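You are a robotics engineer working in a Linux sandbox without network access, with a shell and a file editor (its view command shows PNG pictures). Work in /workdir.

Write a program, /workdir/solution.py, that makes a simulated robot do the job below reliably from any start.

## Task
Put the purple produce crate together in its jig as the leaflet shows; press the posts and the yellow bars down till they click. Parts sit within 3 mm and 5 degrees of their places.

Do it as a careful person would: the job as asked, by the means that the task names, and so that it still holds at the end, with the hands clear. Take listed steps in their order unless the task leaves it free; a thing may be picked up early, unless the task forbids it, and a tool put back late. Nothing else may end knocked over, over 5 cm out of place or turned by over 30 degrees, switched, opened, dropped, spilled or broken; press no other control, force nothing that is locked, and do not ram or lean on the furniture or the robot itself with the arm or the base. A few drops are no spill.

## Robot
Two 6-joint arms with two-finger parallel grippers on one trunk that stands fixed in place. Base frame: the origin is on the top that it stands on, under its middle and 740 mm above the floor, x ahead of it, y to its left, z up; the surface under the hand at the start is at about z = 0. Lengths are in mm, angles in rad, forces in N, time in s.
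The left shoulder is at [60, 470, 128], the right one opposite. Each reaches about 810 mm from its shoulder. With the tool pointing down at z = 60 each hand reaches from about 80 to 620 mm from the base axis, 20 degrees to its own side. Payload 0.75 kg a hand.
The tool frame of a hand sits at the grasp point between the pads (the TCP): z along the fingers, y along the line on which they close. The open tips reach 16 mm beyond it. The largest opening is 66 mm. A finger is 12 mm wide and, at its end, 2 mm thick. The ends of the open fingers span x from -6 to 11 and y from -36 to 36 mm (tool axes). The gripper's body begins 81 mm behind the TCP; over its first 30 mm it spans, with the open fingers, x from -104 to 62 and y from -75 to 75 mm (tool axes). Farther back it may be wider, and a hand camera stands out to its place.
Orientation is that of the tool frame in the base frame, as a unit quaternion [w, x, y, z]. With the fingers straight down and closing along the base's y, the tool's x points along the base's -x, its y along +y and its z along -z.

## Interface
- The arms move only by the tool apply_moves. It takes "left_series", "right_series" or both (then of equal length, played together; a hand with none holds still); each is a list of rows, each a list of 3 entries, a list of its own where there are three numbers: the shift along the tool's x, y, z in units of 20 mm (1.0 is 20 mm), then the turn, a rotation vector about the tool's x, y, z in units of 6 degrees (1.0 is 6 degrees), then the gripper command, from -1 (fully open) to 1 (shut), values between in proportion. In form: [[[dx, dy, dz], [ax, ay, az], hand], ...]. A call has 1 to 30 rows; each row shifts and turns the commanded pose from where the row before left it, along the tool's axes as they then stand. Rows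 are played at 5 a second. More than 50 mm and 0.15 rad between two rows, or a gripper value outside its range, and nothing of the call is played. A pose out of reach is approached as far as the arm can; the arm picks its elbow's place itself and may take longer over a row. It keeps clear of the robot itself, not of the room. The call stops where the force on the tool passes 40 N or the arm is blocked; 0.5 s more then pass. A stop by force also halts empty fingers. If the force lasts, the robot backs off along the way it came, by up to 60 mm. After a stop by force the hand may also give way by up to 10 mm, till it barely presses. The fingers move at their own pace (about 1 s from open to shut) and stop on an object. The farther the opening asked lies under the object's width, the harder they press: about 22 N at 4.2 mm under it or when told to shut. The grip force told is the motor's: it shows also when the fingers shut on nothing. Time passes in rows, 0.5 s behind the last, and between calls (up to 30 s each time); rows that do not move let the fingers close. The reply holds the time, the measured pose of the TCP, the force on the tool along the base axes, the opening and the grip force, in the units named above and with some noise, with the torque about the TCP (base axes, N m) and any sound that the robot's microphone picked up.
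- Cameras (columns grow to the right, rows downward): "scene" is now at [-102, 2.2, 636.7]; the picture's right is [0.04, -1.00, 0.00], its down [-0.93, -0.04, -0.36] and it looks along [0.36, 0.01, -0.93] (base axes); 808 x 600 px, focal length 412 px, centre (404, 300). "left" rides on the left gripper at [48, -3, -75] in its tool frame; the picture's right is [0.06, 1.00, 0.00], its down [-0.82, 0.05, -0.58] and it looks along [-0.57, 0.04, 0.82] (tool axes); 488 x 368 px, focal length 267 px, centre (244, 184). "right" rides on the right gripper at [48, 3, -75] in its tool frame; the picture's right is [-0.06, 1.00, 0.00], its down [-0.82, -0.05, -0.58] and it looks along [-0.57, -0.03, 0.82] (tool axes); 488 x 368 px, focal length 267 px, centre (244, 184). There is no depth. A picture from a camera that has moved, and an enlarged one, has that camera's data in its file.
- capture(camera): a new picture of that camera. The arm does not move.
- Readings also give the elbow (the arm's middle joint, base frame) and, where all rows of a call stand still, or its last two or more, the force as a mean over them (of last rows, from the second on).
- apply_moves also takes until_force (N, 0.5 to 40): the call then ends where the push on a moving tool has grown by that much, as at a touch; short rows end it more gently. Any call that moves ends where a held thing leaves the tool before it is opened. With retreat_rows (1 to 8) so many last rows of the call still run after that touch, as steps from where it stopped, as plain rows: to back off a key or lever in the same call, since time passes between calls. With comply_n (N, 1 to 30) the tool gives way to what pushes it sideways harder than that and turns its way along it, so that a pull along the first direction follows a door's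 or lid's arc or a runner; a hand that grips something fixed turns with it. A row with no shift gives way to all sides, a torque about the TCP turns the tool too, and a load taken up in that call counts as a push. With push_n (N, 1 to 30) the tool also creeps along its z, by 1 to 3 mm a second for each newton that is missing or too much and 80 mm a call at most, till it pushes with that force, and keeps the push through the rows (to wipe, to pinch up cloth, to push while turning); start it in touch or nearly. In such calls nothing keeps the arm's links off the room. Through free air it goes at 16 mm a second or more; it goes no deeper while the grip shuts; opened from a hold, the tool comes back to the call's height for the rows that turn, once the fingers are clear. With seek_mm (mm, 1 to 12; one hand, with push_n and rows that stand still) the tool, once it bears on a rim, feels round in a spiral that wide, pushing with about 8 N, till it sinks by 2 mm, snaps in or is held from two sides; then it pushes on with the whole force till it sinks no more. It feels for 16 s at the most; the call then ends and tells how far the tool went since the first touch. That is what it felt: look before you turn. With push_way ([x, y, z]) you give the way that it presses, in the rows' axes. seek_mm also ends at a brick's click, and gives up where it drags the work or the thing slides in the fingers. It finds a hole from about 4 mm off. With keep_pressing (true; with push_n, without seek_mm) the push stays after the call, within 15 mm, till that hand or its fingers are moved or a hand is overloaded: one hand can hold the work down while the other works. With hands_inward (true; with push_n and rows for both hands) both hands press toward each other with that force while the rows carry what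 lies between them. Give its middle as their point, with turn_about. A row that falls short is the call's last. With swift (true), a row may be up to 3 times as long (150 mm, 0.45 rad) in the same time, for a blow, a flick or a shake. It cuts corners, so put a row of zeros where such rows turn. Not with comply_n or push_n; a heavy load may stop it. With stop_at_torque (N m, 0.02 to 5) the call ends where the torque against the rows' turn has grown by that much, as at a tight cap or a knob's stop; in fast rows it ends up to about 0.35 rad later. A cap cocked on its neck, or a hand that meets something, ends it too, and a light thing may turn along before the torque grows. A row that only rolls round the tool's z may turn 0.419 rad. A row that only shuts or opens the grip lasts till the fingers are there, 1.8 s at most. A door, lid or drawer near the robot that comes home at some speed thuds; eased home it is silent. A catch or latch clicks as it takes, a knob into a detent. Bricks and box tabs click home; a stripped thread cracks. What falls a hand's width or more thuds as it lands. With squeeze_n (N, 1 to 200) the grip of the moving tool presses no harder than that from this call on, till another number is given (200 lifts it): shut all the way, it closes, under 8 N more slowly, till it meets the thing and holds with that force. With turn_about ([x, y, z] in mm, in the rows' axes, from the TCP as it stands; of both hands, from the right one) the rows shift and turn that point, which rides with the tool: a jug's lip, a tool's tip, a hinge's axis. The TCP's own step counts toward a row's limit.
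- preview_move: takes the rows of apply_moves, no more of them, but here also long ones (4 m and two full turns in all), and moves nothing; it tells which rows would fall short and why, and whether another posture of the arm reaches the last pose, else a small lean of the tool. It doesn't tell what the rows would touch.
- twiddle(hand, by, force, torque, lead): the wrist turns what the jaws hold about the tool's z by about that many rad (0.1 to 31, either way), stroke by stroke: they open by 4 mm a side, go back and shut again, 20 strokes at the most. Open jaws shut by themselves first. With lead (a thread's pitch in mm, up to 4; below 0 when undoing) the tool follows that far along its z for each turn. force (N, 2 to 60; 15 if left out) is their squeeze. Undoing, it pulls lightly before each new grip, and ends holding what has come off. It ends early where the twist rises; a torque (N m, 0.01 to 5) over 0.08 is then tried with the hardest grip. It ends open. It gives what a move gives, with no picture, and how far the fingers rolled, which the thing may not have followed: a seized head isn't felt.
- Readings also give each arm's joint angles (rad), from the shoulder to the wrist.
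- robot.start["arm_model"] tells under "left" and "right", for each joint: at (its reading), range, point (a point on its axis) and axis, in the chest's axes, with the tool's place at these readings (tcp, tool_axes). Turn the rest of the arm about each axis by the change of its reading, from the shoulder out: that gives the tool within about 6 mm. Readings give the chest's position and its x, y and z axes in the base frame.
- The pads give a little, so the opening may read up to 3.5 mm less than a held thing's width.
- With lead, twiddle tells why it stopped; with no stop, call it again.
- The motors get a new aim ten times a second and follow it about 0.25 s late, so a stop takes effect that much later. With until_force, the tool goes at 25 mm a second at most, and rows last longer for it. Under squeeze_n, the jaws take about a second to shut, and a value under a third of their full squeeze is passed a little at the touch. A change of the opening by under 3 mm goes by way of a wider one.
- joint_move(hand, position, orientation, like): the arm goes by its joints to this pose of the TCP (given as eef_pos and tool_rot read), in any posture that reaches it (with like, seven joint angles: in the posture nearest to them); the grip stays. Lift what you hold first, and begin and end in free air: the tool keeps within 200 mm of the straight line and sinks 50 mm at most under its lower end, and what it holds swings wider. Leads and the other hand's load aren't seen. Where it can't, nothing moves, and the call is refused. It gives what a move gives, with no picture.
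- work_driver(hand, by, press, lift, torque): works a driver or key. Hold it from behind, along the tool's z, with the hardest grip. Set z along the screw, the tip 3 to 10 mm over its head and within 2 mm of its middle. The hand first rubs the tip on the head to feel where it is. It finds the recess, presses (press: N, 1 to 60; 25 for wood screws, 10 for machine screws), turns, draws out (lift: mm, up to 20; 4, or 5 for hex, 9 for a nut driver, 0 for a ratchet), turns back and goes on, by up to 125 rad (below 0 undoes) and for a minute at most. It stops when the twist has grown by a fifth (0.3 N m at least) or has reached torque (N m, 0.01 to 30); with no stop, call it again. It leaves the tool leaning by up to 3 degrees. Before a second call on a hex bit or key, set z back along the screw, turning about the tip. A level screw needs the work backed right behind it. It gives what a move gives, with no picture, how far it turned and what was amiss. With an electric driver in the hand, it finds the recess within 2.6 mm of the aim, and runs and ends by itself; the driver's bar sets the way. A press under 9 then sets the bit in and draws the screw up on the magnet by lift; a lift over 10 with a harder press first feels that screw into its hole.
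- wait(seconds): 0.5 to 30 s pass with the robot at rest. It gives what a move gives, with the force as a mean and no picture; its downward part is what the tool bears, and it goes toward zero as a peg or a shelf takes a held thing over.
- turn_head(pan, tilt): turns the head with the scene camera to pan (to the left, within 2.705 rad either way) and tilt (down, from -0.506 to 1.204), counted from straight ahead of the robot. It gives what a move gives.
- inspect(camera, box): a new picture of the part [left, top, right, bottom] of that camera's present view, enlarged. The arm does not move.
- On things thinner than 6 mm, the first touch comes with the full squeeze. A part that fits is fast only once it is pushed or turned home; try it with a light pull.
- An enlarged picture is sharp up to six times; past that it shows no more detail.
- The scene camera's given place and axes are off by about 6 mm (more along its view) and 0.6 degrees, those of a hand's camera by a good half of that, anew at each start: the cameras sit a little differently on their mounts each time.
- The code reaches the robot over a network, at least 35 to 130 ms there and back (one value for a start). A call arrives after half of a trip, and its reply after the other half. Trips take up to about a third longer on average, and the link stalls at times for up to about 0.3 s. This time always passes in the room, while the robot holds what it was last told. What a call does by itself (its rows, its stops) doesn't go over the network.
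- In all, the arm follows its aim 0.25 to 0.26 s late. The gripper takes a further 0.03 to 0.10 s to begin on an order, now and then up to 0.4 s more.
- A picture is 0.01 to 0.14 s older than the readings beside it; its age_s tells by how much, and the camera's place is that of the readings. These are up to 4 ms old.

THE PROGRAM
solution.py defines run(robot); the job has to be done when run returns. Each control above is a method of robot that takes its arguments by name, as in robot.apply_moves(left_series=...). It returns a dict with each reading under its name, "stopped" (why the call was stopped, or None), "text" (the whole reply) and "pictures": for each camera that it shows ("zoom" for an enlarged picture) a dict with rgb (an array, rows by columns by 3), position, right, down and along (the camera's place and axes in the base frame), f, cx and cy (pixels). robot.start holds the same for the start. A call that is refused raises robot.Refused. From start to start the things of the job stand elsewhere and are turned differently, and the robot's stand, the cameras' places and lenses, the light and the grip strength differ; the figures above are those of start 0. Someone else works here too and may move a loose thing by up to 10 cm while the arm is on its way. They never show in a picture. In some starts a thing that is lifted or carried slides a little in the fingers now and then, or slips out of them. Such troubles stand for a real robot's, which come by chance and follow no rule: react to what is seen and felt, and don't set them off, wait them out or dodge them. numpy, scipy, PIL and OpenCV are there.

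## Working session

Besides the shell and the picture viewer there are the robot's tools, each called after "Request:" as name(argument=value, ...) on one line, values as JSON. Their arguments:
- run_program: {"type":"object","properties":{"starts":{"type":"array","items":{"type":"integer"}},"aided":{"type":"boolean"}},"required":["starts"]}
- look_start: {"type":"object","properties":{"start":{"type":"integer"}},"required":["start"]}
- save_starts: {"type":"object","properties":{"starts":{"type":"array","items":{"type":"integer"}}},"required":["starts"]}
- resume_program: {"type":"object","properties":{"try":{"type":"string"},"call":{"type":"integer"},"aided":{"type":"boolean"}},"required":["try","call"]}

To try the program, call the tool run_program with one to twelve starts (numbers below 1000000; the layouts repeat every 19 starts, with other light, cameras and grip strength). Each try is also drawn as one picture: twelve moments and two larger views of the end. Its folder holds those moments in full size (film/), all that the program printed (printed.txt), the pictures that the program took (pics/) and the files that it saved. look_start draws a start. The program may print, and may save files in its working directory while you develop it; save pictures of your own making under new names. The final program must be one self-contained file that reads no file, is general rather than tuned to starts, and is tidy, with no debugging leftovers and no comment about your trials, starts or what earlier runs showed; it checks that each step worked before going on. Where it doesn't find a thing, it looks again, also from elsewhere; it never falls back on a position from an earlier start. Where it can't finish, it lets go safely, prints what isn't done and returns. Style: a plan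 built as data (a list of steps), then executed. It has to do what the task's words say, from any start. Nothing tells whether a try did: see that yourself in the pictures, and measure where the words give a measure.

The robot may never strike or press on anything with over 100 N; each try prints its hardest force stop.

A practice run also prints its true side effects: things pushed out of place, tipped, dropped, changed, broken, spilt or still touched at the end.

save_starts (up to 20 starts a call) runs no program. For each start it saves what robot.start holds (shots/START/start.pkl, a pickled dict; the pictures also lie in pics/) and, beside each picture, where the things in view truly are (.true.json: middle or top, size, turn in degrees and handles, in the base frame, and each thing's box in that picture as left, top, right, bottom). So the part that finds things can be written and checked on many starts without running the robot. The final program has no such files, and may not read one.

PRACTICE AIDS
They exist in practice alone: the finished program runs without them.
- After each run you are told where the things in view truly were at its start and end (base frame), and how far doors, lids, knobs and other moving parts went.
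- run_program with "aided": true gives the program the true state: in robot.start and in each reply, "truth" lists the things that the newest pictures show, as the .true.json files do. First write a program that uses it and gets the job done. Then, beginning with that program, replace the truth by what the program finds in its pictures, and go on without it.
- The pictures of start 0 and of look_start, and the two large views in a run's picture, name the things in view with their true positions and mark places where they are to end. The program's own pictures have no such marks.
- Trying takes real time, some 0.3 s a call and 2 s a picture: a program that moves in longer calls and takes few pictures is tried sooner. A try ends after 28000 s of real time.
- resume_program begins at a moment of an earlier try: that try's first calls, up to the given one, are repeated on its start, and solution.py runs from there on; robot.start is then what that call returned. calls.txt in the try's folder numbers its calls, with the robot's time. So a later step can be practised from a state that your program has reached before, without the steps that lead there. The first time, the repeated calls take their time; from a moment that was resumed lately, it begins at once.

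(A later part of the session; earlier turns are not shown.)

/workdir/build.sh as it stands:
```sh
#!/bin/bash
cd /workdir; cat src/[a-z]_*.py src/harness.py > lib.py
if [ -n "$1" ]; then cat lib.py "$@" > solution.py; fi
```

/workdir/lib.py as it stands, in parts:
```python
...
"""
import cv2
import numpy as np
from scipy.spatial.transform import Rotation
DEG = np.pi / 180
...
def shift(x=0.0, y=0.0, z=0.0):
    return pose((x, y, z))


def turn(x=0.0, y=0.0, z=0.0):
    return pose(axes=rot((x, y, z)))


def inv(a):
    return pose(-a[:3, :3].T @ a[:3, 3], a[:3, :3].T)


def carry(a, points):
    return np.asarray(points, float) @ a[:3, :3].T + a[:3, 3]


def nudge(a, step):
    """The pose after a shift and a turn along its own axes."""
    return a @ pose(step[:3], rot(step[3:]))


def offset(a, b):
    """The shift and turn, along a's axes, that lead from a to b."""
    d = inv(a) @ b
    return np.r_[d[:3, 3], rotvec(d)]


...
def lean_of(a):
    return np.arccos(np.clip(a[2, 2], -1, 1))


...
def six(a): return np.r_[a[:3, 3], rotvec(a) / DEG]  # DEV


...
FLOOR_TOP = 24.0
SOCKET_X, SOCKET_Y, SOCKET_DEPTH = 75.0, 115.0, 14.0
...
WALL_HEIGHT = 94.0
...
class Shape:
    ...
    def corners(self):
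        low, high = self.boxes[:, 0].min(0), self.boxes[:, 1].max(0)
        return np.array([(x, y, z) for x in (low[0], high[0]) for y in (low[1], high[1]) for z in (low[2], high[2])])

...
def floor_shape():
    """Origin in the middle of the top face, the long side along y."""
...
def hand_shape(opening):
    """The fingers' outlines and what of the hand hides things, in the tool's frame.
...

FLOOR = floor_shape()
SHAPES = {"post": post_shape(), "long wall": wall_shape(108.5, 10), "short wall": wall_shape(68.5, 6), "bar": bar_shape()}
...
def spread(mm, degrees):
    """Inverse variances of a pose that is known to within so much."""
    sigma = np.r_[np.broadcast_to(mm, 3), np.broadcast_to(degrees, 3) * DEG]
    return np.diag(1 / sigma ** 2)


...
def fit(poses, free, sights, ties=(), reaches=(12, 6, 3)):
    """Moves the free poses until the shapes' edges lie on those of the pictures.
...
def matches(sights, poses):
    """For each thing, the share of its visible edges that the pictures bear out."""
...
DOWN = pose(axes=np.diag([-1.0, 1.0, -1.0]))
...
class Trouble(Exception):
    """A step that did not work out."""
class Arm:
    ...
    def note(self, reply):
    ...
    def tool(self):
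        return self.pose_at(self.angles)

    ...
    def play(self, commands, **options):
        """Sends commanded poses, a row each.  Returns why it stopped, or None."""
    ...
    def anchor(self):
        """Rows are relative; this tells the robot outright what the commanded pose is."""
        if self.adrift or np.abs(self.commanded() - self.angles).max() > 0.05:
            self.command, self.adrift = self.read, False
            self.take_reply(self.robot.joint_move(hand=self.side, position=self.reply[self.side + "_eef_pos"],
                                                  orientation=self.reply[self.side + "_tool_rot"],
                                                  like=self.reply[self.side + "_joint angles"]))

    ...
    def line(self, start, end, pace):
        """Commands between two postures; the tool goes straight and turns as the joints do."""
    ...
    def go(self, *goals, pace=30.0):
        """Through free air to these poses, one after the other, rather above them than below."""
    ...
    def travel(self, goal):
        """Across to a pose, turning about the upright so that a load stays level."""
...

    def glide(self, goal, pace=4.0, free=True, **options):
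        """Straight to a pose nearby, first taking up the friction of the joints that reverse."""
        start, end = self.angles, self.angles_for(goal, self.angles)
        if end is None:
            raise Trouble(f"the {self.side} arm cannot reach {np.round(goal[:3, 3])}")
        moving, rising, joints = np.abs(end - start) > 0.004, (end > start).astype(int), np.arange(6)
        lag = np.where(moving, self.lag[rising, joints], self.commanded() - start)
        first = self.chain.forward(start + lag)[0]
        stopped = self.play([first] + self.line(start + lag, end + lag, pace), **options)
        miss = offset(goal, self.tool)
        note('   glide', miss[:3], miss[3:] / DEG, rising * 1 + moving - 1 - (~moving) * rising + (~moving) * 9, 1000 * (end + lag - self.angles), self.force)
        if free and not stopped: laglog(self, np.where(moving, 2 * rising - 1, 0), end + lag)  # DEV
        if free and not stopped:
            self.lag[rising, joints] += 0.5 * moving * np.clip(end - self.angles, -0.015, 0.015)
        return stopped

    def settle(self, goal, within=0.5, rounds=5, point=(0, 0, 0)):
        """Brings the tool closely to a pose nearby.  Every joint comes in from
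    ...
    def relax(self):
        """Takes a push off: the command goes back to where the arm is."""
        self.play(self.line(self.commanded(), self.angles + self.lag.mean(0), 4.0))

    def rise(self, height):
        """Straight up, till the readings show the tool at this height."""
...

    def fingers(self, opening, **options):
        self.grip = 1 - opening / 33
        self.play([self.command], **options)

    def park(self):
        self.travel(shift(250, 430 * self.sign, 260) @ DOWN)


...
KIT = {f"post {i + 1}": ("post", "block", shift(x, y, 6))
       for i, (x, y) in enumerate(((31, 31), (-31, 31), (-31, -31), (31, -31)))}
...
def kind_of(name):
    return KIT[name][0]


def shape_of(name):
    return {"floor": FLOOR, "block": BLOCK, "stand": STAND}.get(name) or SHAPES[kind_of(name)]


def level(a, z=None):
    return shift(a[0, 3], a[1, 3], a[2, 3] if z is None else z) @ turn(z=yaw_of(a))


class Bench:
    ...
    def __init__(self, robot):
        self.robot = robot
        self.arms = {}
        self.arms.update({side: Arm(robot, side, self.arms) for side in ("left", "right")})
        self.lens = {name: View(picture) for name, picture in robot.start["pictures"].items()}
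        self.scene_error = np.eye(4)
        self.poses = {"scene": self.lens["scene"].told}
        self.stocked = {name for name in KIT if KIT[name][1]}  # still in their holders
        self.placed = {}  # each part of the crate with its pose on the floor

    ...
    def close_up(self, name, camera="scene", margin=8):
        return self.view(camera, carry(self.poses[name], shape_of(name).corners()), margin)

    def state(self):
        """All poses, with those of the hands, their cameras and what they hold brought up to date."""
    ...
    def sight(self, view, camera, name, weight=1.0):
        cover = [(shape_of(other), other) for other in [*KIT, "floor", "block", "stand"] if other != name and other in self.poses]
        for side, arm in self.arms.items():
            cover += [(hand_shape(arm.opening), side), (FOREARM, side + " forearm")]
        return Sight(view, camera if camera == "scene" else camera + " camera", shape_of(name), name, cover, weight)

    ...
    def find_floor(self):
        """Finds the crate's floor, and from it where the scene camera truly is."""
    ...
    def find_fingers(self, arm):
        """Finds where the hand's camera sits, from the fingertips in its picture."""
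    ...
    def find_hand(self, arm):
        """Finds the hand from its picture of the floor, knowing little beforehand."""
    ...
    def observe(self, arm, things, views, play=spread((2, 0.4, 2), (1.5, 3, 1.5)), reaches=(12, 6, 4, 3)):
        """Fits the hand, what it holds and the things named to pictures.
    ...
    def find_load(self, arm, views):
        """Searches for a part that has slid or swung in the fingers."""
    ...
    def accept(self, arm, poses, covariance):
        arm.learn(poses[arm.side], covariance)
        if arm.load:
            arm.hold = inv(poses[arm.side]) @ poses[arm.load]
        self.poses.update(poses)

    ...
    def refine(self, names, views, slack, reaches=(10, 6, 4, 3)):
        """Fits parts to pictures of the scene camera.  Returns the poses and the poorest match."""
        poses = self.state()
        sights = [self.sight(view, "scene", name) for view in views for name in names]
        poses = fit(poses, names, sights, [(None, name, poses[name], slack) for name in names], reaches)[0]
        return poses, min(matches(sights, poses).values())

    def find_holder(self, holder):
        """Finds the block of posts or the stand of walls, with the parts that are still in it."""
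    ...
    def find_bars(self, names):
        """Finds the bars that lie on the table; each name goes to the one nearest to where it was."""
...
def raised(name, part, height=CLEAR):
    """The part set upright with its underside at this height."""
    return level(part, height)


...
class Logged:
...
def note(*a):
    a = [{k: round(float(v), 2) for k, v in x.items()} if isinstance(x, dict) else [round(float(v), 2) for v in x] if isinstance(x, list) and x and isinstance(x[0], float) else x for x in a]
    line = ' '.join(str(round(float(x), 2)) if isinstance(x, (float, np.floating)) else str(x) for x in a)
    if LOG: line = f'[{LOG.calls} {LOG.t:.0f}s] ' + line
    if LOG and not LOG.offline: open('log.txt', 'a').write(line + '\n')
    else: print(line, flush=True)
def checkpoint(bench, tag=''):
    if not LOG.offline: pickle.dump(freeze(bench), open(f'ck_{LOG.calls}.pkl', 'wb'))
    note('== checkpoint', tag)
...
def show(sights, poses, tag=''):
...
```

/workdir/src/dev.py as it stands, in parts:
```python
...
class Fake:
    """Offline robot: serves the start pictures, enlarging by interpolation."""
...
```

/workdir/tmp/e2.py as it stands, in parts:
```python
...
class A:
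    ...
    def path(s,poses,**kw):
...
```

```bash
cd /workdir; cat > src/f_skills.py <<'E'


# ---------------------------------------------------------------- grasps

CLEAR = 146.0  # nothing on the table is this high, the leaflet aside
CARRY = {"post": 152, "long wall": 146, "short wall": 146, "bar": 170}  # height of a carried part's underside
WIDTH = {"post": 24, "long wall": 10, "short wall": 10, "bar": 28}
OPENING = {"post": 42, "long wall": 34, "short wall": 34, "bar": 54}
FOOT_RADIUS = 112.0  # an arm's foot reaches out this far above the table
FLOOR_PLAY = spread((0.7, 0.7, 0.01), (0.01, 0.01, 0.3))


def grasp(kind, along=0.0, tilt=0.0):
    """The tool's pose in the part's frame.  The hand's camera is on the -x side;
    a tilt leans the hand toward +x, so that the camera looks more steeply down."""
    height = {"post": 62, "bar": 2.5}.get(kind, 70)
    return shift(along, 0, height) @ turn(y=tilt * DEG) @ DOWN @ shift(z=-16)


def grasps(kind):
    """The usual grasps of a part, each with a cost."""
    alongs, tilts = {"post": ((0,), (0, 15)), "bar": ((0, 15, -15), (0, 15, -15, 28))}.get(kind, ((0, 20), (0, 15, 25, 35)))
    return [(grasp(kind, along, tilt), (tilt / 30) ** 2 + (along / 25) ** 2) for along in alongs for tilt in tilts]


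def likenesses(kind):
    """The turns that leave a part looking the same."""
    return [turn(z=k * np.pi / 2) for k in range(0, 4, 1 if kind == "post" else 2)]


class Handler(Bench):
    """Takes parts up, carries them and puts them down."""

    # -- choosing

    def gap(self, points, name):
        """The least gap between these points and all things but the one named."""
        x, y, z = points.T
        gaps = [np.min(np.hypot(x + 0.157 * z, y) - np.where(z < 25, 45, 28)),  # the camera's pole
                np.min((345 + 0.72 * z - x) * 0.81 + 1000 * (z > 275))]  # the leaflet
        for arm in self.arms.values():
            foot = arm.chain.points[0]
            gaps.append(np.min(np.maximum(np.hypot(x - foot[0], y - foot[1]) - np.where(z < 105, FOOT_RADIUS, 65), z - 190)))
        poses = self.state()
        gaps += [shape_of(other).distance(carry(inv(poses[other]), points))
                 for other in [*KIT, "block", "stand"] if other in poses and other != name]
        return min(gaps)

    def cost(self, arm, name, part, hand):
        """How bad it is to hold a part so at this pose, and at carrying height over it."""
        kind = kind_of(name)
        strain = max(arm.strain(part @ hand), arm.strain(level(part, max(CARRY[kind], part[2, 3])) @ hand))
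        if strain == np.inf:
            return strain
        return strain + (max(12 - self.gap(carry(part @ hand, hand_skin(OPENING[kind])), name), 0) / 5) ** 2

    def best_turn(self, arm, name, part, hand, watched=False):
        """The cheapest of a part's like poses, with its cost.  Where the scene camera
        is to watch, the hand's bulky side had better point away from it."""
        options = [part @ like for like in likenesses(kind_of(name))]
        costs = [self.cost(arm, name, p, hand) + watched * 0.5 * (1 + (p @ hand)[0, 0]) for p in options]
        return options[int(np.argmin(costs))], min(costs)

    def best_grasp(self, arm, name, options, place=None):
        """The best of some grasps for taking a part and, if a place is given, for putting it there."""
        costs = [cost + self.best_turn(arm, name, self.poses[name], hand)[1] for hand, cost in options]
        if place is not None:
            costs = [cost + (cost < np.inf and self.best_turn(arm, name, self.poses["floor"] @ place, hand)[1])
                     for cost, (hand, _) in zip(costs, options)]
        note('best_grasp', arm.side, name, [float(c) for c in costs])
        return options[int(np.argmin(costs))][0], min(costs)

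    # -- taking

    def aim_at(self, arm, name, reach):
        """Looks at a part with the hand's camera and puts the hand's pose right."""
        names = [n for n in self.stocked if KIT[n][1] == KIT[name][1]] if name in self.stocked else [name]
        things = {n: spread((0.7, 0.7, 0.3), (0.7, 0.7, 1)) for n in names}
        poses, covariance, match = self.observe(arm, things, [(arm.side, self.view(arm.side))], reaches=(reach, 8, 5, 3))
        note('aim_at', name, match, 'tool', six(inv(arm.tool) @ poses[arm.side]), 'part', six(inv(self.poses[name]) @ poses[name]))
        if match[name] < 0.45:
            raise Trouble(f"{name} is not where it was")
        self.accept(arm, poses, covariance)

    def grip(self, arm, name, hand):
        """Comes down over a part and shuts the fingers on it."""
        kind = kind_of(name)
        self.poses[name] = part = self.best_turn(arm, name, self.poses[name], hand)[0]
        hover = shape_of(name).boxes[..., 2].max() - (hand @ shift(z=16))[2, 3] + (40 if kind == "bar" else 22)
        arm.open_to(OPENING[kind])
        above = part @ shift(z=hover) @ hand
        arm.travel(shift(z=max(CLEAR + 35 - above[2, 3], 0)) @ above)
        arm.go(above, pace=15)
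        self.aim_at(arm, name, 18)
        arm.glide(self.poses[name] @ shift(z=hover - 14) @ hand)
        arm.glide(self.poses[name] @ shift(z=2) @ hand, pace=6)
        self.aim_at(arm, name, 14)
        if np.linalg.norm(offset(self.poses[name] @ hand, arm.tool)[:3]) > 1.8:
            arm.settle(self.poses[name] @ hand, 1.2, 3)
        arm.fingers(0)
        note('gripped', name, arm.opening, 'miss', six(inv(self.poses[name] @ hand) @ arm.tool))
        if not WIDTH[kind] - 4.5 < arm.opening < WIDTH[kind] + 2:
            raise Trouble(f"the fingers missed {name}")
        arm.load, arm.hold = name, inv(arm.tool) @ self.poses[name]
        arm.hold[1, 3] -= carry(arm.hold, (hand @ shift(z=10))[:3, 3])[1]
        self.stocked.discard(name)

    def way_out(self, arm, part):
        """A pose for a low part from which it can rise without catching under the arm's foot."""
        name, foot = arm.load, arm.chain.points[0]
        skin = shape_of(name).skin(12)

        def distance(trial):
            return np.linalg.norm(carry(trial, skin)[:, :2] - foot[:2], axis=1).min()

        if distance(part) > FOOT_RADIUS + 8:
            return part
        away = np.sign((part[:3, 3] - foot) @ part[:3, 0])
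        pitch = shift(-89 * away) @ turn(y=-9 * DEG * away) @ shift(89 * away) if kind_of(name) == "bar" else np.eye(4)
        moves = [(x, y, yaw) for x in range(0, 85, 4) for y in (0, -10, 10, -20, 20) for yaw in (0, -10, 10)]
        trials = [(part @ shift(x * away, y) @ turn(z=yaw * DEG) @ pitch, x + 2 * abs(y) + 2 * abs(yaw)) for x, y, yaw in moves]
        trials = [(trial, cost + 10 * max(12 - self.gap(carry(trial, skin), name), 0))
                  for trial, cost in trials if FOOT_RADIUS + 8 < distance(trial) < FOOT_RADIUS + 16]
        return min(trials, key=lambda item: item[1])[0] if trials else part

    def take(self, arm, name, hand):
        """Grips a part and lifts it clear."""
        self.grip(arm, name, hand)
        kind = kind_of(name)
        part = shift(z=6 if kind == "bar" else 28) @ arm.tool @ arm.hold
        out = self.way_out(arm, part)
        note('way_out', six(inv(part) @ out))
        if kind != "bar" or out is not part:
            arm.glide(part @ inv(arm.hold))
        if out is not part:
            arm.glide(out @ inv(arm.hold))
        self.check_hold(arm)
        arm.go(shift(z=40) @ out @ inv(arm.hold), level(out @ shift(z=60 * (kind == "post")), CARRY[kind]) @ inv(arm.hold), pace=15)
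        self.watch_load(arm)

    # -- carrying

    def check_hold(self, arm):
        if arm.opening < WIDTH[kind_of(arm.load)] - 5:
            raise Trouble(f"{arm.load} slipped")

    def watch_load(self, arm):
        """Makes sure, by the hand's camera, of how the part sits in the fingers."""
        self.check_hold(arm)
        name, views = arm.load, [(arm.side, self.view(arm.side))]
        poses, _, match = self.observe(arm, {}, views)
        note('watch', name, match, arm.opening, 'hold', six(inv(arm.hold) @ inv(poses[arm.side]) @ poses[name]))
        if match[name] > 0.62:
            arm.hold = inv(poses[arm.side]) @ poses[name]
        elif not self.find_load(arm, views):
            raise Trouble(f"{name} is not seen in the hand")

    def measure(self, arm, place, points):
        """Finds how the held part stands to the crate.  The scene camera looks at these points of the part."""
        name = arm.load
        self.check_hold(arm)
        views = [(arm.side, self.view(arm.side)), ("scene", self.view("scene", carry(arm.tool @ arm.hold, points)))]
        things = {"floor": FLOOR_PLAY, **{n: spread(0.3, 0.2) for n in self.placed}}
        poses, covariance, match = self.observe(arm, things, views)
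        if match[name] < 0.62 and self.find_load(arm, views):
            poses, covariance, match = self.observe(arm, things, views)
        note('measure', name, {k: match[k] for k in (name, 'floor')}, 'at', six(inv(poses["floor"] @ place) @ poses[name]), '\n      hold', six(inv(arm.hold) @ inv(poses[arm.side]) @ poses[name]),
             'tool', six(inv(arm.tool) @ poses[arm.side]), 'floor', six(inv(self.poses["floor"]) @ poses["floor"])[[0, 1, 5]])
        if match[name] < 0.45 or match["floor"] < 0.45:
            raise Trouble(f"{name} is not seen in the hand")
        self.accept(arm, poses, covariance)

    def tool_for(self, arm, place):
        return self.poses["floor"] @ place @ inv(arm.hold)

    def miss(self, arm, place):
        return offset(self.poses["floor"] @ place, arm.tool @ arm.hold)

    def bring(self, arm, place):
        """Carries the held part over its place.  Returns that place, turned the handiest way."""
        floor = self.poses["floor"]
        part = self.best_turn(arm, arm.load, floor @ place, inv(arm.hold), watched=True)[0]
        arm.travel(level(part, CARRY[kind_of(arm.load)]) @ inv(arm.hold))
        self.check_hold(arm)
        return inv(floor) @ part

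    def let_go(self, arm, wider=18):
        """Opens the fingers and draws the hand up."""
        name, part = arm.load, arm.tool @ arm.hold
        arm.fingers(WIDTH[kind_of(name)] + wider)
        arm.load, self.poses[name] = None, part
        arm.glide(shift(z=30) @ arm.tool, pace=6, strict=False)
        arm.rise(CLEAR + 40)

    def set_down(self, arm, place):
        """Stands a post, or lays a bar, at a place from which a hand can take it anew."""
        name, place = arm.load, self.bring(arm, place)
        arm.go(self.tool_for(arm, place @ shift(z=20)), pace=18)
        self.measure(arm, place, WATCHED[kind_of(name)])
        arm.settle(self.tool_for(arm, place @ shift(z=7)), 1.5, 2, arm.hold[:3, 3])
        arm.glide(self.tool_for(arm, place @ shift(z=-1.5)), pace=2, free=False)
        note('set down', six(nudge(np.eye(4), self.miss(arm, place))))
        self.let_go(arm, 28)
        self.poses[name] = level(self.poses[name], FLOOR_TOP + place[2, 3])
        arm.park()

    def hand_over(self, giver, taker, hand):
        """Passes a wall from hand to hand above the crate."""
        name = giver.load
        meeting = shift(self.poses["floor"][0, 3], 0, CLEAR + 6) @ turn(z=giver.sign * np.pi / 2)
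        giver.travel(meeting @ inv(giver.hold))
        self.measure(giver, inv(self.poses["floor"]) @ meeting, shape_of(name).corners())
        goal = self.state()[name] @ turn(z=np.pi) @ hand
        taker.open_to(OPENING[kind_of(name)])
        taker.travel(goal @ shift(-40, 0, -60))
        taker.go(goal @ shift(z=-45), pace=12)
        for back in (35, 0):
            poses, covariance, match = self.observe(taker, {"floor": FLOOR_PLAY, name: None}, [(taker.side, self.view(taker.side))],
                                                    reaches=(18, 10, 5, 3))
            note('hand_over', match, six(inv(taker.tool) @ poses[taker.side]))
            if match[name] < 0.45:
                raise Trouble(f"the {taker.side} hand does not see {name}")
            self.accept(taker, poses, covariance)
            taker.glide(goal @ shift(z=-back))
        taker.fingers(0)
        note('taken', taker.opening, six(inv(goal) @ taker.tool))
        if not WIDTH[kind_of(name)] - 4.5 < taker.opening < WIDTH[kind_of(name)] + 2:
            raise Trouble(f"the {taker.side} hand missed {name}")
        taker.hold = inv(taker.tool) @ self.state()[name] @ turn(z=np.pi)
        taker.load, giver.load = name, None
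        giver.fingers(OPENING[kind_of(name)])
        giver.glide(giver.tool @ shift(z=-45), pace=6)
        giver.park()
        self.watch_load(taker)
E
cat > src/g_fit.py <<'E'


# ---------------------------------------------------------------- fitting the parts

def block_of_points(xs, ys, zs):
    return np.array([(x, y, z) for x in xs for y in ys for z in zs], float)


# What the scene camera is to show of a part on its way in.
WATCHED = {"post": block_of_points((-30, 30), (-30, 30), (-10, 40)),
           "long wall": block_of_points((-128, 128), (-12, 12), (-40, WALL_HEIGHT)),
           "short wall": block_of_points((-88, 88), (-12, 12), (-40, WALL_HEIGHT)),
           "bar": block_of_points((-95, 95), (-16, 16), (-40, 20))}


class Fitter(Handler):
    """Puts the parts in their places."""

    def calibrate(self, arm):
        """Learns the arm's errors from a few pictures of the crate's floor."""
        arm.fingers(66)
        fingers_seen, hand_seen = self.find_fingers(arm), False
        for x, y, yaw in ((0, 90, 90), (-60, 60, 0), (-20, 120, 45)):
            arm.travel(self.poses["floor"] @ shift(x, y * arm.sign, 190) @ turn(z=-arm.sign * yaw * DEG) @ DOWN)
            fingers_seen = fingers_seen or self.find_fingers(arm)
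            hand_seen = self.find_hand(arm) or hand_seen
        arm.park()
        if not (fingers_seen and hand_seen):
            raise Trouble(f"the {arm.side} camera's pictures make no sense")

    def prepare(self):
        for arm in self.arms.values():
            arm.park()
        if not self.find_floor():
            raise Trouble("the crate's floor is not to be seen")
        self.find_holder("stand"), self.find_holder("block"), self.find_bars(["bar 1", "bar 2"])
        for arm in self.arms.values():
            self.calibrate(arm)

    # -- getting a part into the right hand

    def locate(self, kind):
        """The name of a part of this kind that is still to be fitted, freshly found."""
        names = [name for name in KIT if kind_of(name) == kind and name not in self.placed]
        for name in names:
            if name in self.rested:
                poses, match = self.refine([name], [self.close_up(name)], spread((3, 3, 0.1), (0.1, 0.1, 5)))
                note('rested', name, match, six(inv(self.poses[name]) @ poses[name]))
                if match > 0.45:
                    self.poses[name] = poses[name]
                    return name
                self.rested.discard(name)
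        if kind == "bar" and self.find_bars(names):
            return names[0]
        names = [name for name in names if name in self.stocked]
        if names and self.find_holder(KIT[names[0]][1]):
            names = [name for name in names if name in self.stocked]
            if kind == "post":
                return min(names, key=lambda name: self.best_turn(self.arms["right"], name, self.poses[name], grasp(kind))[1])
            return names[-1]
        raise Trouble(f"no {kind} is to be seen")

    def relay(self, kind):
        """Where both hands reach a part: a post on the floor, a bar across the long walls."""
        y = np.clip(-self.poses["floor"][1, 3], -50, 50)
        return shift(-SOCKET_X, y) if kind == "post" else shift(0, y, WALL_HEIGHT)

    def fetch(self, kind, place):
        """Gets a part into the hand that is to fit it, and returns that arm."""
        arm, other = (self.arms[side] for side in (("left", "right") if place[1, 3] > -50 else ("right", "left")))
        for _ in range(3):
            if arm.load:
                return arm
            name = self.locate(kind)
            hand, cost = self.best_grasp(arm, name, grasps(kind), place)
            if "wall" in kind:
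                tilt = 45
                helping, extra = self.best_grasp(other, name, [(grasp(kind, 42, tilt), 0)])
            else:
                helping, extra = self.best_grasp(other, name, grasps(kind), self.relay(kind))
            if cost < extra + 6:
                self.rested.discard(name)
                self.take(arm, name, hand)
                continue
            self.rested.discard(name)
            self.take(other, name, helping)
            if "wall" in kind:
                self.hand_over(other, arm, grasp(kind, 18, 65 - tilt))
            else:
                self.set_down(other, self.relay(kind))
                self.rested.add(name)
        raise Trouble(f"the {arm.side} hand does not get a {kind}")

    # -- seating: each returns whether the part went home

    def seat_post(self, arm, place):
        arm.go(self.tool_for(arm, place @ shift(z=SOCKET_DEPTH + 15)), pace=18)
        self.measure(arm, place, WATCHED["post"])
        arm.settle(self.tool_for(arm, place @ shift(z=SOCKET_DEPTH + 5)), 0.8, 3, arm.hold[:3, 3])
        arm.heard = ""
        for force in (18, 26):
            arm.play([arm.command] * 3, push_n=force, seek_mm=4)
            arm.adrift = True
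            note('seated', six(nudge(np.eye(4), self.miss(arm, place))), arm.heard)
            if "snap" in arm.heard or self.miss(arm, place)[2] > SOCKET_DEPTH - 4:
                break
        return "snap" in arm.heard

    def seat_wall(self, arm, place):
        kind = kind_of(arm.load)
        half, entry = SHAPES[kind].boxes[0, 1, 0], place @ shift(z=WALL_HEIGHT)

        def dipped(depth, rise, back):
            """The wall with one lower corner so deep in its groove and so far back from its end, and the other end raised."""
            return entry @ shift(half - back, 0, -depth) @ turn(y=rise / (2 * half)) @ shift(-half)

        arm.go(self.tool_for(arm, entry @ shift(z=28)))
        self.measure(arm, entry, WATCHED[kind])
        arm.settle(self.tool_for(arm, dipped(-5, 14, 2)), 0.9, 3, arm.hold[:3, 3])
        self.measure(arm, dipped(-5, 14, 2), WATCHED[kind])
        for stage in ((7, 14, 2), (8, 12, -2), (14, 2, -1.5), (30, 0, 0)):
            arm.glide(self.tool_for(arm, dipped(*stage)), pace=2.5, free=False, strict=False)
            note('dipped', stage, six(nudge(np.eye(4), self.miss(arm, dipped(*stage)))), arm.force)
            if self.miss(arm, dipped(*stage))[2] > 7:
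                return False
        self.measure(arm, dipped(30, 0, 0), WATCHED[kind])
        if np.any(np.abs(self.miss(arm, dipped(30, 0, 0))) > (3, 3, 7, 4 * DEG, 3 * DEG, 1.5 * DEG)):
            return False
        arm.glide(self.tool_for(arm, place @ shift(z=-2)), pace=4, free=False, strict=False)
        note('wall down', six(nudge(np.eye(4), self.miss(arm, place))), arm.force)
        return self.miss(arm, place)[2] < 8

    def seat_bar(self, arm, place):
        arm.go(self.tool_for(arm, place @ shift(z=26)))
        self.measure(arm, place, WATCHED["bar"])
        arm.settle(self.tool_for(arm, place @ shift(z=19)), 0.9, 4, arm.hold[:3, 3])
        arm.heard = ""
        arm.glide(self.tool_for(arm, place @ shift(z=5)), pace=2, free=False, strict=False)
        note('bar on', six(nudge(np.eye(4), self.miss(arm, place))), arm.heard, arm.force)
        for beyond in (1, 6, 10, 14):
            if "snap" in arm.heard or self.miss(arm, place)[2] > 9:
                break
            arm.glide(self.tool_for(arm, place @ shift(z=-beyond)), pace=2, free=False, strict=False)
            note('bar pressed', six(nudge(np.eye(4), self.miss(arm, place))), arm.heard, arm.force)
        arm.relax()
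        return "snap" in arm.heard

    def sits_right(self, name):
        """Whether the scene camera shows a part at its place in the crate."""
        self.state()
        view, poses = self.close_up(name), self.state()
        sights = [self.sight(view, "scene", n) for n in ["floor", *self.placed]]
        ties = [(None, "floor", poses["floor"], FLOOR_PLAY)]
        ties += [("floor", n, place, spread(2, 2) if n == name else spread(0.3, 0.2)) for n, place in self.placed.items()]
        poses = fit(poses, ["floor", *self.placed], sights, ties)[0]
        miss, match = offset(poses["floor"] @ self.placed[name], poses[name]), matches(sights, poses)
        show(sights, poses, 'inspect'); note('inspect', name, {k: match[k] for k in (name, 'floor')}, six(nudge(np.eye(4), miss)))
        self.poses["floor"] = poses["floor"]
        return match[name] > 0.5 and np.linalg.norm(miss[:3]) < 3 and np.linalg.norm(miss[3:]) < 4 * DEG

    def fit_part(self, kind, place):
        arm = self.fetch(kind, place)
        checkpoint(self, 'in hand')
        name, seat = arm.load, {"post": self.seat_post, "bar": self.seat_bar}.get(kind, self.seat_wall)
        place = self.bring(arm, place)
        for _ in range(3):
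            if seat(arm, place):
                break
            note('SEAT FAILED', name)
            self.withdraw(arm)
        else:
            raise Trouble(f"{name} does not go in")
        self.let_go(arm)
        self.placed[name] = place
        arm.park()
        if not self.sits_right(name):
            note('NOT RIGHT', name)

    # -- when something has gone wrong

    def withdraw(self, arm):
        """Draws the hand up out of whatever it is at, with its load if it still has one."""
        if arm.load and arm.opening < WIDTH[kind_of(arm.load)] - 5:
            note('LOST', arm.load, arm.opening)
            self.poses.pop(arm.load, None)
            arm.load = None
        if arm.load:
            arm.rise(arm.tool[2, 3] + CARRY[kind_of(arm.load)] - carry(arm.tool @ arm.hold, shape_of(arm.load).corners())[:, 2].min())
        else:
            arm.fingers(max(arm.opening + 16, 34))
            arm.rise(CLEAR + 40)
        arm.anchor()

    def recover(self):
        for arm in self.arms.values():
            self.withdraw(arm)
            if not arm.load:
                arm.park()


# ---------------------------------------------------------------- the job

LENGTHWISE = turn(z=np.pi / 2)

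# The leaflet's steps: what is fitted, its kind, and its place on the crate's floor.
PLAN = [
    ("the far left post", "post", shift(SOCKET_X, SOCKET_Y, -SOCKET_DEPTH)),
    ("the near left post", "post", shift(-SOCKET_X, SOCKET_Y, -SOCKET_DEPTH)),
    ("the far right post", "post", shift(SOCKET_X, -SOCKET_Y, -SOCKET_DEPTH)),
    ("the near right post", "post", shift(-SOCKET_X, -SOCKET_Y, -SOCKET_DEPTH)),
    ("the far long wall", "long wall", shift(SOCKET_X) @ LENGTHWISE),
    ("the near long wall", "long wall", shift(-SOCKET_X) @ LENGTHWISE),
    ("the left short wall", "short wall", shift(0, SOCKET_Y)),
    ("the right short wall", "short wall", shift(0, -SOCKET_Y)),
    ("the left bar", "bar", shift(0, SOCKET_Y, WALL_HEIGHT)),
    ("the right bar", "bar", shift(0, -SOCKET_Y, WALL_HEIGHT)),
]
E
cat > tmp/whole.py <<'E'
def go_on(b, first=0):
    for i,(label,kind,place) in list(enumerate(PLAN))[first:]:
        for attempt in range(3):
            try:
                note('#### STEP',i,label); b.fit_part(kind,place); checkpoint(b,f'done {i}'); break
            except Trouble as t:
                note('TROUBLE',label,t); print(label,t)
                for c in ('scene','left','right'): b.view(c)
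                try: b.recover()
                except Trouble as t: note('TROUBLE in recover',t)
                checkpoint(b,f'recovered {i}'); b.view('scene')
        else:
            note('GAVE UP'); return
    note('FINISHED')
def run(robot):
    b=Fitter(Logged(robot))
    try:
        b.prepare(); checkpoint(b,'prepared'); go_on(b)
    except Exception: note('CRASH',traceback.format_exc())
E
python3 - <<'E'
p='/workdir/src/d_arm.py'; s=open(p).read()
s=s.replace("def glide(self, goal, pace=4.0, free=True, **options):","def glide(self, goal, pace=4.0, free=True, strict=True):")
s=s.replace("self.line(start + lag, end + lag, pace), **options)","self.line(start + lag, end + lag, pace))")
s=s.replace('''-0.015, 0.015)
        return stopped
''','''-0.015, 0.015)
        if stopped and strict:
            raise Trouble(stopped)
''')
s=s.replace('''    def fingers(self, opening, **options):
        self.grip = 1 - opening / 33
        self.play([self.command], **options)
''','''    def open_to(self, opening):
        """Sets the opening that the fingers take during the next move."""
        self.grip = max(1 - opening / 33, -1.0)

    def fingers(self, opening):
        self.open_to(opening)
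        self.play([self.command])
''')
s=s.replace("        self.travel(shift(250, 430 * self.sign, 260) @ DOWN)","        self.travel(shift(250, 430 * self.sign, 260) @ DOWN)")
open(p,'w').write(s)
p='/workdir/src/b_shapes.py'; s=open(p).read()
s=s.replace('''FLOOR = floor_shape()''','''@cache
def hand_skin(opening):
    return hand_shape(opening).skin(9)


FLOOR = floor_shape()''')
open(p,'w').write(s)
p='/workdir/src/a_geom.py'; s=open(p).read()
s=s.replace("import cv2\n","from functools import cache\n\nimport cv2\n")
open(p,'w').write(s)
p='/workdir/src/e_eyes.py'; s=open(p).read()
s=s.replace("        self.placed = {}  #","        self.rested = set()  # put down to be taken anew\n        self.placed = {}  #")
open(p,'w').write(s)
E
./build.sh tmp/whole.py; python3 -m pyflakes solution.py 2>/dev/null | head; python3 -c "import solution"
cat > tmp/t16.py <<'E'
import sys,time; sys.path[:0]=['/workdir','/workdir/src']
import lib; from lib import *
import dev
lib.note=lambda *a:None; lib.show=lambda *a:None
def truth(b,f):
    k={'long crate wall':'long wall','short crate wall':'short wall','stacking bar':'bar','corner post':'post'}; cnt={}
    for t in f.truth:
        c=t['centre']; yaw=t['yaw']*DEG+(np.pi/2 if t['size'][1]>t['size'][0] else 0)
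        if t['name'] in k:
            kk=k[t['name']]; cnt[kk]=cnt.get(kk,0)+1; b.poses[f'{kk} {cnt[kk]}']=shift(c[0],c[1],t['foot_top_z'][0])@turn(z=yaw)
        elif t['name']=='crate floor': b.poses['floor']=shift(c[0],c[1],24)
        elif t['name']=='post block': b.poses['block']=shift(c[0],c[1])@turn(z=t['yaw']*DEG)
        elif t['name']=='wall stand': b.poses['stand']=shift(c[0],c[1])@turn(z=t['yaw']*DEG+np.pi/2)
if __name__=='__main__':
  for n in range(19):
    f=dev.Fake(n); b=Fitter(f); truth(b,f); L,R=b.arms['left'],b.arms['right']; out=[]; t0=time.time()
    for i,(label,kind,place) in enumerate(PLAN):
        names=[m for m in KIT if kind_of(m)==kind and m not in b.placed]
        name=min(names,key=lambda m:b.best_turn(R,m,b.poses[m],grasp(kind))[1]) if kind=='post' else names[-1] if 'long' in kind else names[0]
        if kind=='long wall': name=names[0]
        arm,other=(L,R) if place[1,3]>-50 else (R,L)
        h,c=b.best_grasp(arm,name,grasps(kind),place)
        h2,c2=b.best_grasp(other,name,[(grasp(kind,42,45),0),(grasp(kind,42,35),0)]) if 'wall' in kind else b.best_grasp(other,name,grasps(kind),b.relay(kind))
        s=f'{c:.1f}' if c<c2+6 else f'({c2:.1f})'
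        if kind=='bar':
            R.load=name; R.hold=inv(R.tool)@b.poses[name]; p=shift(z=6)@b.poses[name]; o=b.way_out(R,p); R.load=None
            if o is not p: s+=str(np.round(six(inv(p)@o)[[0,1,5]]).astype(int))+f'g{b.gap(carry(o,SHAPES["bar"].skin(12)),name):.0f}'
        out.append(s); b.placed[name]=place
    print(n,' '.join(out),f'{time.time()-t0:.0f}s')
E
python3 tmp/t16.py
```

```text
0 (2.7) (0.9) 0.0 0.0 3.0 2.0 1.1 (0.3) (0.5) 0.3[39  0  0]g13 6s
1 (3.0) (0.9) 0.0 0.0 3.0 1.9 1.0 (0.2) (0.4) 1.4[55  0  0]g15 6s
2 (3.0) (0.9) 0.0 0.0 3.2 2.3 0.9 (0.2) (0.4)[11  0  0]g13 0.0 6s
3 (3.0) (0.9) 0.5 0.1 3.2 2.2 1.2 (0.2) (0.8) 0.1[19  0  0]g15 6s
4 (3.1) (0.9) 0.0 0.0 3.0 2.0 1.0 (0.4) (0.4)[27  0  0]g15 2.4 6s
5 (3.4) (0.9) 0.0 0.0 3.2 2.1 1.2 (0.2) (0.4)[35  0  0]g14 0.0 6s
6 (3.1) (0.9) 0.0 0.0 3.0 2.0 1.4 (0.4) (0.4)[15  0  0]g14 0.2[19  0  0]g13 6s
7 (3.0) (0.9) 0.0 0.0 3.0 2.2 0.9 (9.1) (0.4) 0.0[7 0 0]g14 6s
8 (3.1) (0.9) 0.0 0.0 3.2 2.0 1.0 (0.2) (0.5) 0.3[51  0  0]g16 6s
9 (2.9) (0.9) 0.0 0.0 37.5 2.0 1.0 (0.2) (0.4)[23  0  0]g14 0.3[51  0  0]g16 6s
10 (3.1) (0.9) 0.0 0.0 3.2 2.1 1.4 (0.3) (0.5) 6.8 6s
11 (3.3) (0.9) 0.0 0.0 3.0 2.3 0.9 (0.3) (0.4) 0.7[51  0  0]g12 6s
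12 (3.4) (0.9) 0.0 0.0 3.0 2.2 1.1 (0.4) (0.4)[47  0  0]g12 0.0 6s
13 (2.8) (0.9) 0.0 0.0 3.0 2.0 1.0 (0.4) (0.4)[43  0  0]g13 0.1[15  0  0]g13 6s
14 (2.9) (0.9) 0.0 0.0 3.0 2.2 1.2 (0.9) (0.4)[15  0  0]g12 0.0 6s
15 (2.8) (0.9) 0.0 1.3 3.0 1.9 1.3 (0.5) (0.4)[7 0 0]g14 0.0 6s
16 (3.1) (0.9) 0.0 0.0 3.0 1.8 1.3 (0.4) (0.4) 0.7[ -1 -10  10]g14 6s
17 (3.1) (0.9) 0.0 0.0 3.0 2.2 1.2 (0.3) (0.4)[11  0  0]g14 0.0 6s
18 (3.1) (0.9) 0.0 0.0 5.0 10.3 1.1 (0.8) (0.4)[31  0  0]g14 5.9[ 47 -10   0]g10 6s
```

```bash
cd /workdir; cat > tmp/t17.py <<'E'
import sys; sys.path[:0]=['/workdir/tmp']
from t16 import *
for n,name,side,place in ((9,'long wall 1','left',PLAN[4][2]),(18,'long wall 2','left',PLAN[5][2]),(7,'short wall 2','left',None),(10,'bar 2','right',PLAN[9][2])):
    f=dev.Fake(n); b=Fitter(f); truth(b,f); arm=b.arms[side]; kind=kind_of(name)
    for i in range(4): b.placed[f'post {i+1}']=PLAN[i][2]
    if n==7: 
        for k in ('long wall 1','long wall 2','short wall 1'): b.poses.pop(k)
    print(n,name,six(b.poses[name]))
    for along in (-40,-20,0,20,42):
        row=[]
        for tilt in (-25,-12,0,15,25,35,45):
            h=grasp(kind,along,tilt); p,c=b.best_turn(arm,name,b.poses[name],h)
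            c2=b.best_turn(arm,name,b.poses['floor']@place,h)[1] if place is not None else 0
            row.append(f'{min(c,999):5.1f}/s{min(arm.strain(p@h),99):4.1f}+{min(c2,999):5.1f}')
        print(f'{along:4d}',' '.join(row))
E
python3 tmp/t17.py
```

```text
9 long wall 1 [ 78. 349.   8.   0.   0.   5.]
 -40  22.7/s 0.3+  0.1  27.3/s 0.2+  0.0  31.5/s 0.5+  1.3  44.4/s 1.1+  3.3  64.1/s 1.5+  1.0  67.6/s 1.8+  6.3  88.0/s 1.2+  8.9
 -20  38.0/s 0.2+  0.1  41.4/s 0.4+  0.3  43.9/s 0.6+  2.5  46.3/s 1.0+  2.0  60.1/s 0.8+  2.0  61.7/s 0.7+  6.4  62.8/s 0.5+  9.0
   0  46.1/s 0.5+  0.1  46.5/s 0.6+  1.0  46.6/s 0.7+  4.4  46.4/s 0.5+  1.2  46.0/s 0.4+  0.5  45.1/s 0.2+  4.9  45.8/s 0.2+  9.0
  20  60.2/s 0.9+  0.1  45.9/s 0.9+  2.0  43.8/s 0.6+  3.2  40.6/s 0.2+  0.8  37.9/s 0.1+  0.4  34.9/s 0.1+  0.6  32.2/s 0.1+  6.6
  42  62.9/s 1.6+  0.5  43.6/s 0.9+  3.7  29.9/s 0.4+  1.9  24.5/s 0.1+  0.6  20.8/s 0.1+  0.3  17.3/s 0.1+  0.4  14.4/s 0.1+  2.8
18 long wall 2 [215. 278.   8.   0.   0. -35.]
 -40   6.7/s 1.5+  0.0   1.2/s 0.0+  0.0   1.2/s 0.0+  1.6   1.5/s 0.0+999.0   5.2/s 0.0+999.0   7.0/s 0.0+  9.6  14.5/s 6.2+ 11.3
 -20   5.9/s 0.7+  0.0   1.2/s 0.0+  0.4   1.2/s 0.0+  3.0   1.5/s 0.0+999.0   5.2/s 0.0+999.0   7.1/s 0.0+  9.6  50.3/s 7.4+ 11.4
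   0   5.4/s 0.2+  0.0   1.2/s 0.0+  1.2   1.2/s 0.0+999.0   1.5/s 0.0+999.0   5.2/s 0.0+999.0   7.3/s 0.0+  7.9 110.4/s 8.8+ 11.5
  20   5.3/s 0.1+  0.0   1.2/s 0.0+  2.4   1.2/s 0.0+999.0   1.5/s 0.0+999.0   5.3/s 0.0+  3.7   7.5/s 0.0+  3.3 187.2/s10.4+  9.2
  42   5.3/s 0.1+  0.6   1.2/s 0.0+  4.4   1.2/s 0.0+999.0   1.5/s 0.0+999.0   5.3/s 0.0+  3.6   7.7/s 0.0+  3.0 270.0/s12.2+  5.7
7 short wall 2 [283. 253.   8.   0.   0.  36.]
 -40   0.2/s 0.2+  0.0   0.1/s 0.1+  0.0   0.0/s 0.0+  0.0   0.1/s 0.1+  0.0   0.2/s 0.2+  0.0   0.2/s 0.2+  0.0   0.5/s 0.5+  0.0
 -20   0.2/s 0.2+  0.0   0.1/s 0.1+  0.0   0.0/s 0.0+  0.0   0.1/s 0.1+  0.0   0.1/s 0.1+  0.0   0.2/s 0.2+  0.0   0.5/s 0.5+  0.0
   0   0.2/s 0.2+  0.0   0.1/s 0.1+  0.0   0.0/s 0.0+  0.0   0.1/s 0.1+  0.0   0.1/s 0.1+  0.0   0.3/s 0.3+  0.0   3.3/s 0.4+  0.0
  20   0.2/s 0.2+  0.0   0.1/s 0.1+  0.0   0.0/s 0.0+  0.0   0.1/s 0.1+  0.0   0.2/s 0.2+  0.0   0.3/s 0.3+  0.0   8.3/s 0.4+  0.0
  42   0.2/s 0.2+  0.0   0.1/s 0.1+  0.0   0.0/s 0.0+  0.0   0.1/s 0.1+  0.0   0.2/s 0.2+  0.0   6.2/s 0.3+  0.0   9.7/s 0.4+  0.0
10 bar 2 [ 158. -264.    0.    0.    0.   88.]
 -40   9.3/s 3.4+  0.2   5.0/s 2.7+  0.1   4.7/s 0.3+  0.0   5.6/s 0.0+  0.1   9.6/s 0.0+  0.1  11.1/s 0.0+  0.2  12.5/s 0.0+  1.9
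 -20  12.2/s 3.3+  0.2   7.5/s 1.7+  0.1   6.0/s 0.0+  0.0   6.3/s 0.0+  0.1   9.6/s 0.0+  0.1  13.6/s 0.0+  0.2  14.6/s 0.0+  0.3
   0  12.7/s 3.2+  0.2   8.3/s 0.8+  0.1   7.8/s 0.0+  0.0   8.5/s 0.0+  0.1   9.6/s 0.0+  0.1  10.4/s 0.0+  0.2  14.8/s 0.0+  0.3
  20  12.6/s 3.0+  0.2   8.4/s 2.2+  0.1   9.1/s 0.0+  0.0   9.1/s 0.0+  0.1   9.1/s 0.0+  0.1   9.1/s 0.0+  0.2  12.6/s 0.0+  0.3
  42  12.5/s 2.9+  0.2   5.1/s 0.3+  0.1   9.2/s 0.0+  0.0   9.1/s 0.0+  0.0   9.0/s 0.0+  0.1  11.9/s 0.0+  0.2  10.3/s 0.0+  0.4
```

```bash
cd /workdir; python3 - <<'E'
p='/workdir/src/f_skills.py'; s=open(p).read()
s=s.replace("np.where(z < 105, FOOT_RADIUS, 65), z - 190)","np.where(z < 105, FOOT_RADIUS, 50), z - 168)")
s=s.replace("((0, 20), (0, 15, 25, 35))","((0, 20, -20), (0, 15, -12, 25, 35))")
open(p,'w').write(s)
p='/workdir/src/g_fit.py'; s=open(p).read()
s=s.replace('''                tilt = 45
                helping, extra = self.best_grasp(other, name, [(grasp(kind, 42, tilt), 0)])
''','''                helping, extra = self.best_grasp(other, name, [(grasp(kind, 42, tilt), 0.0) for tilt in (45, 36, 28)])
''')
s=s.replace("grasp(kind, 18, 65 - tilt))","grasp(kind, 18, 65 - lean_of(helping @ DOWN) / DEG))")
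open(p,'w').write(s)
E
./build.sh tmp/whole.py
```

```text
(no output)
```

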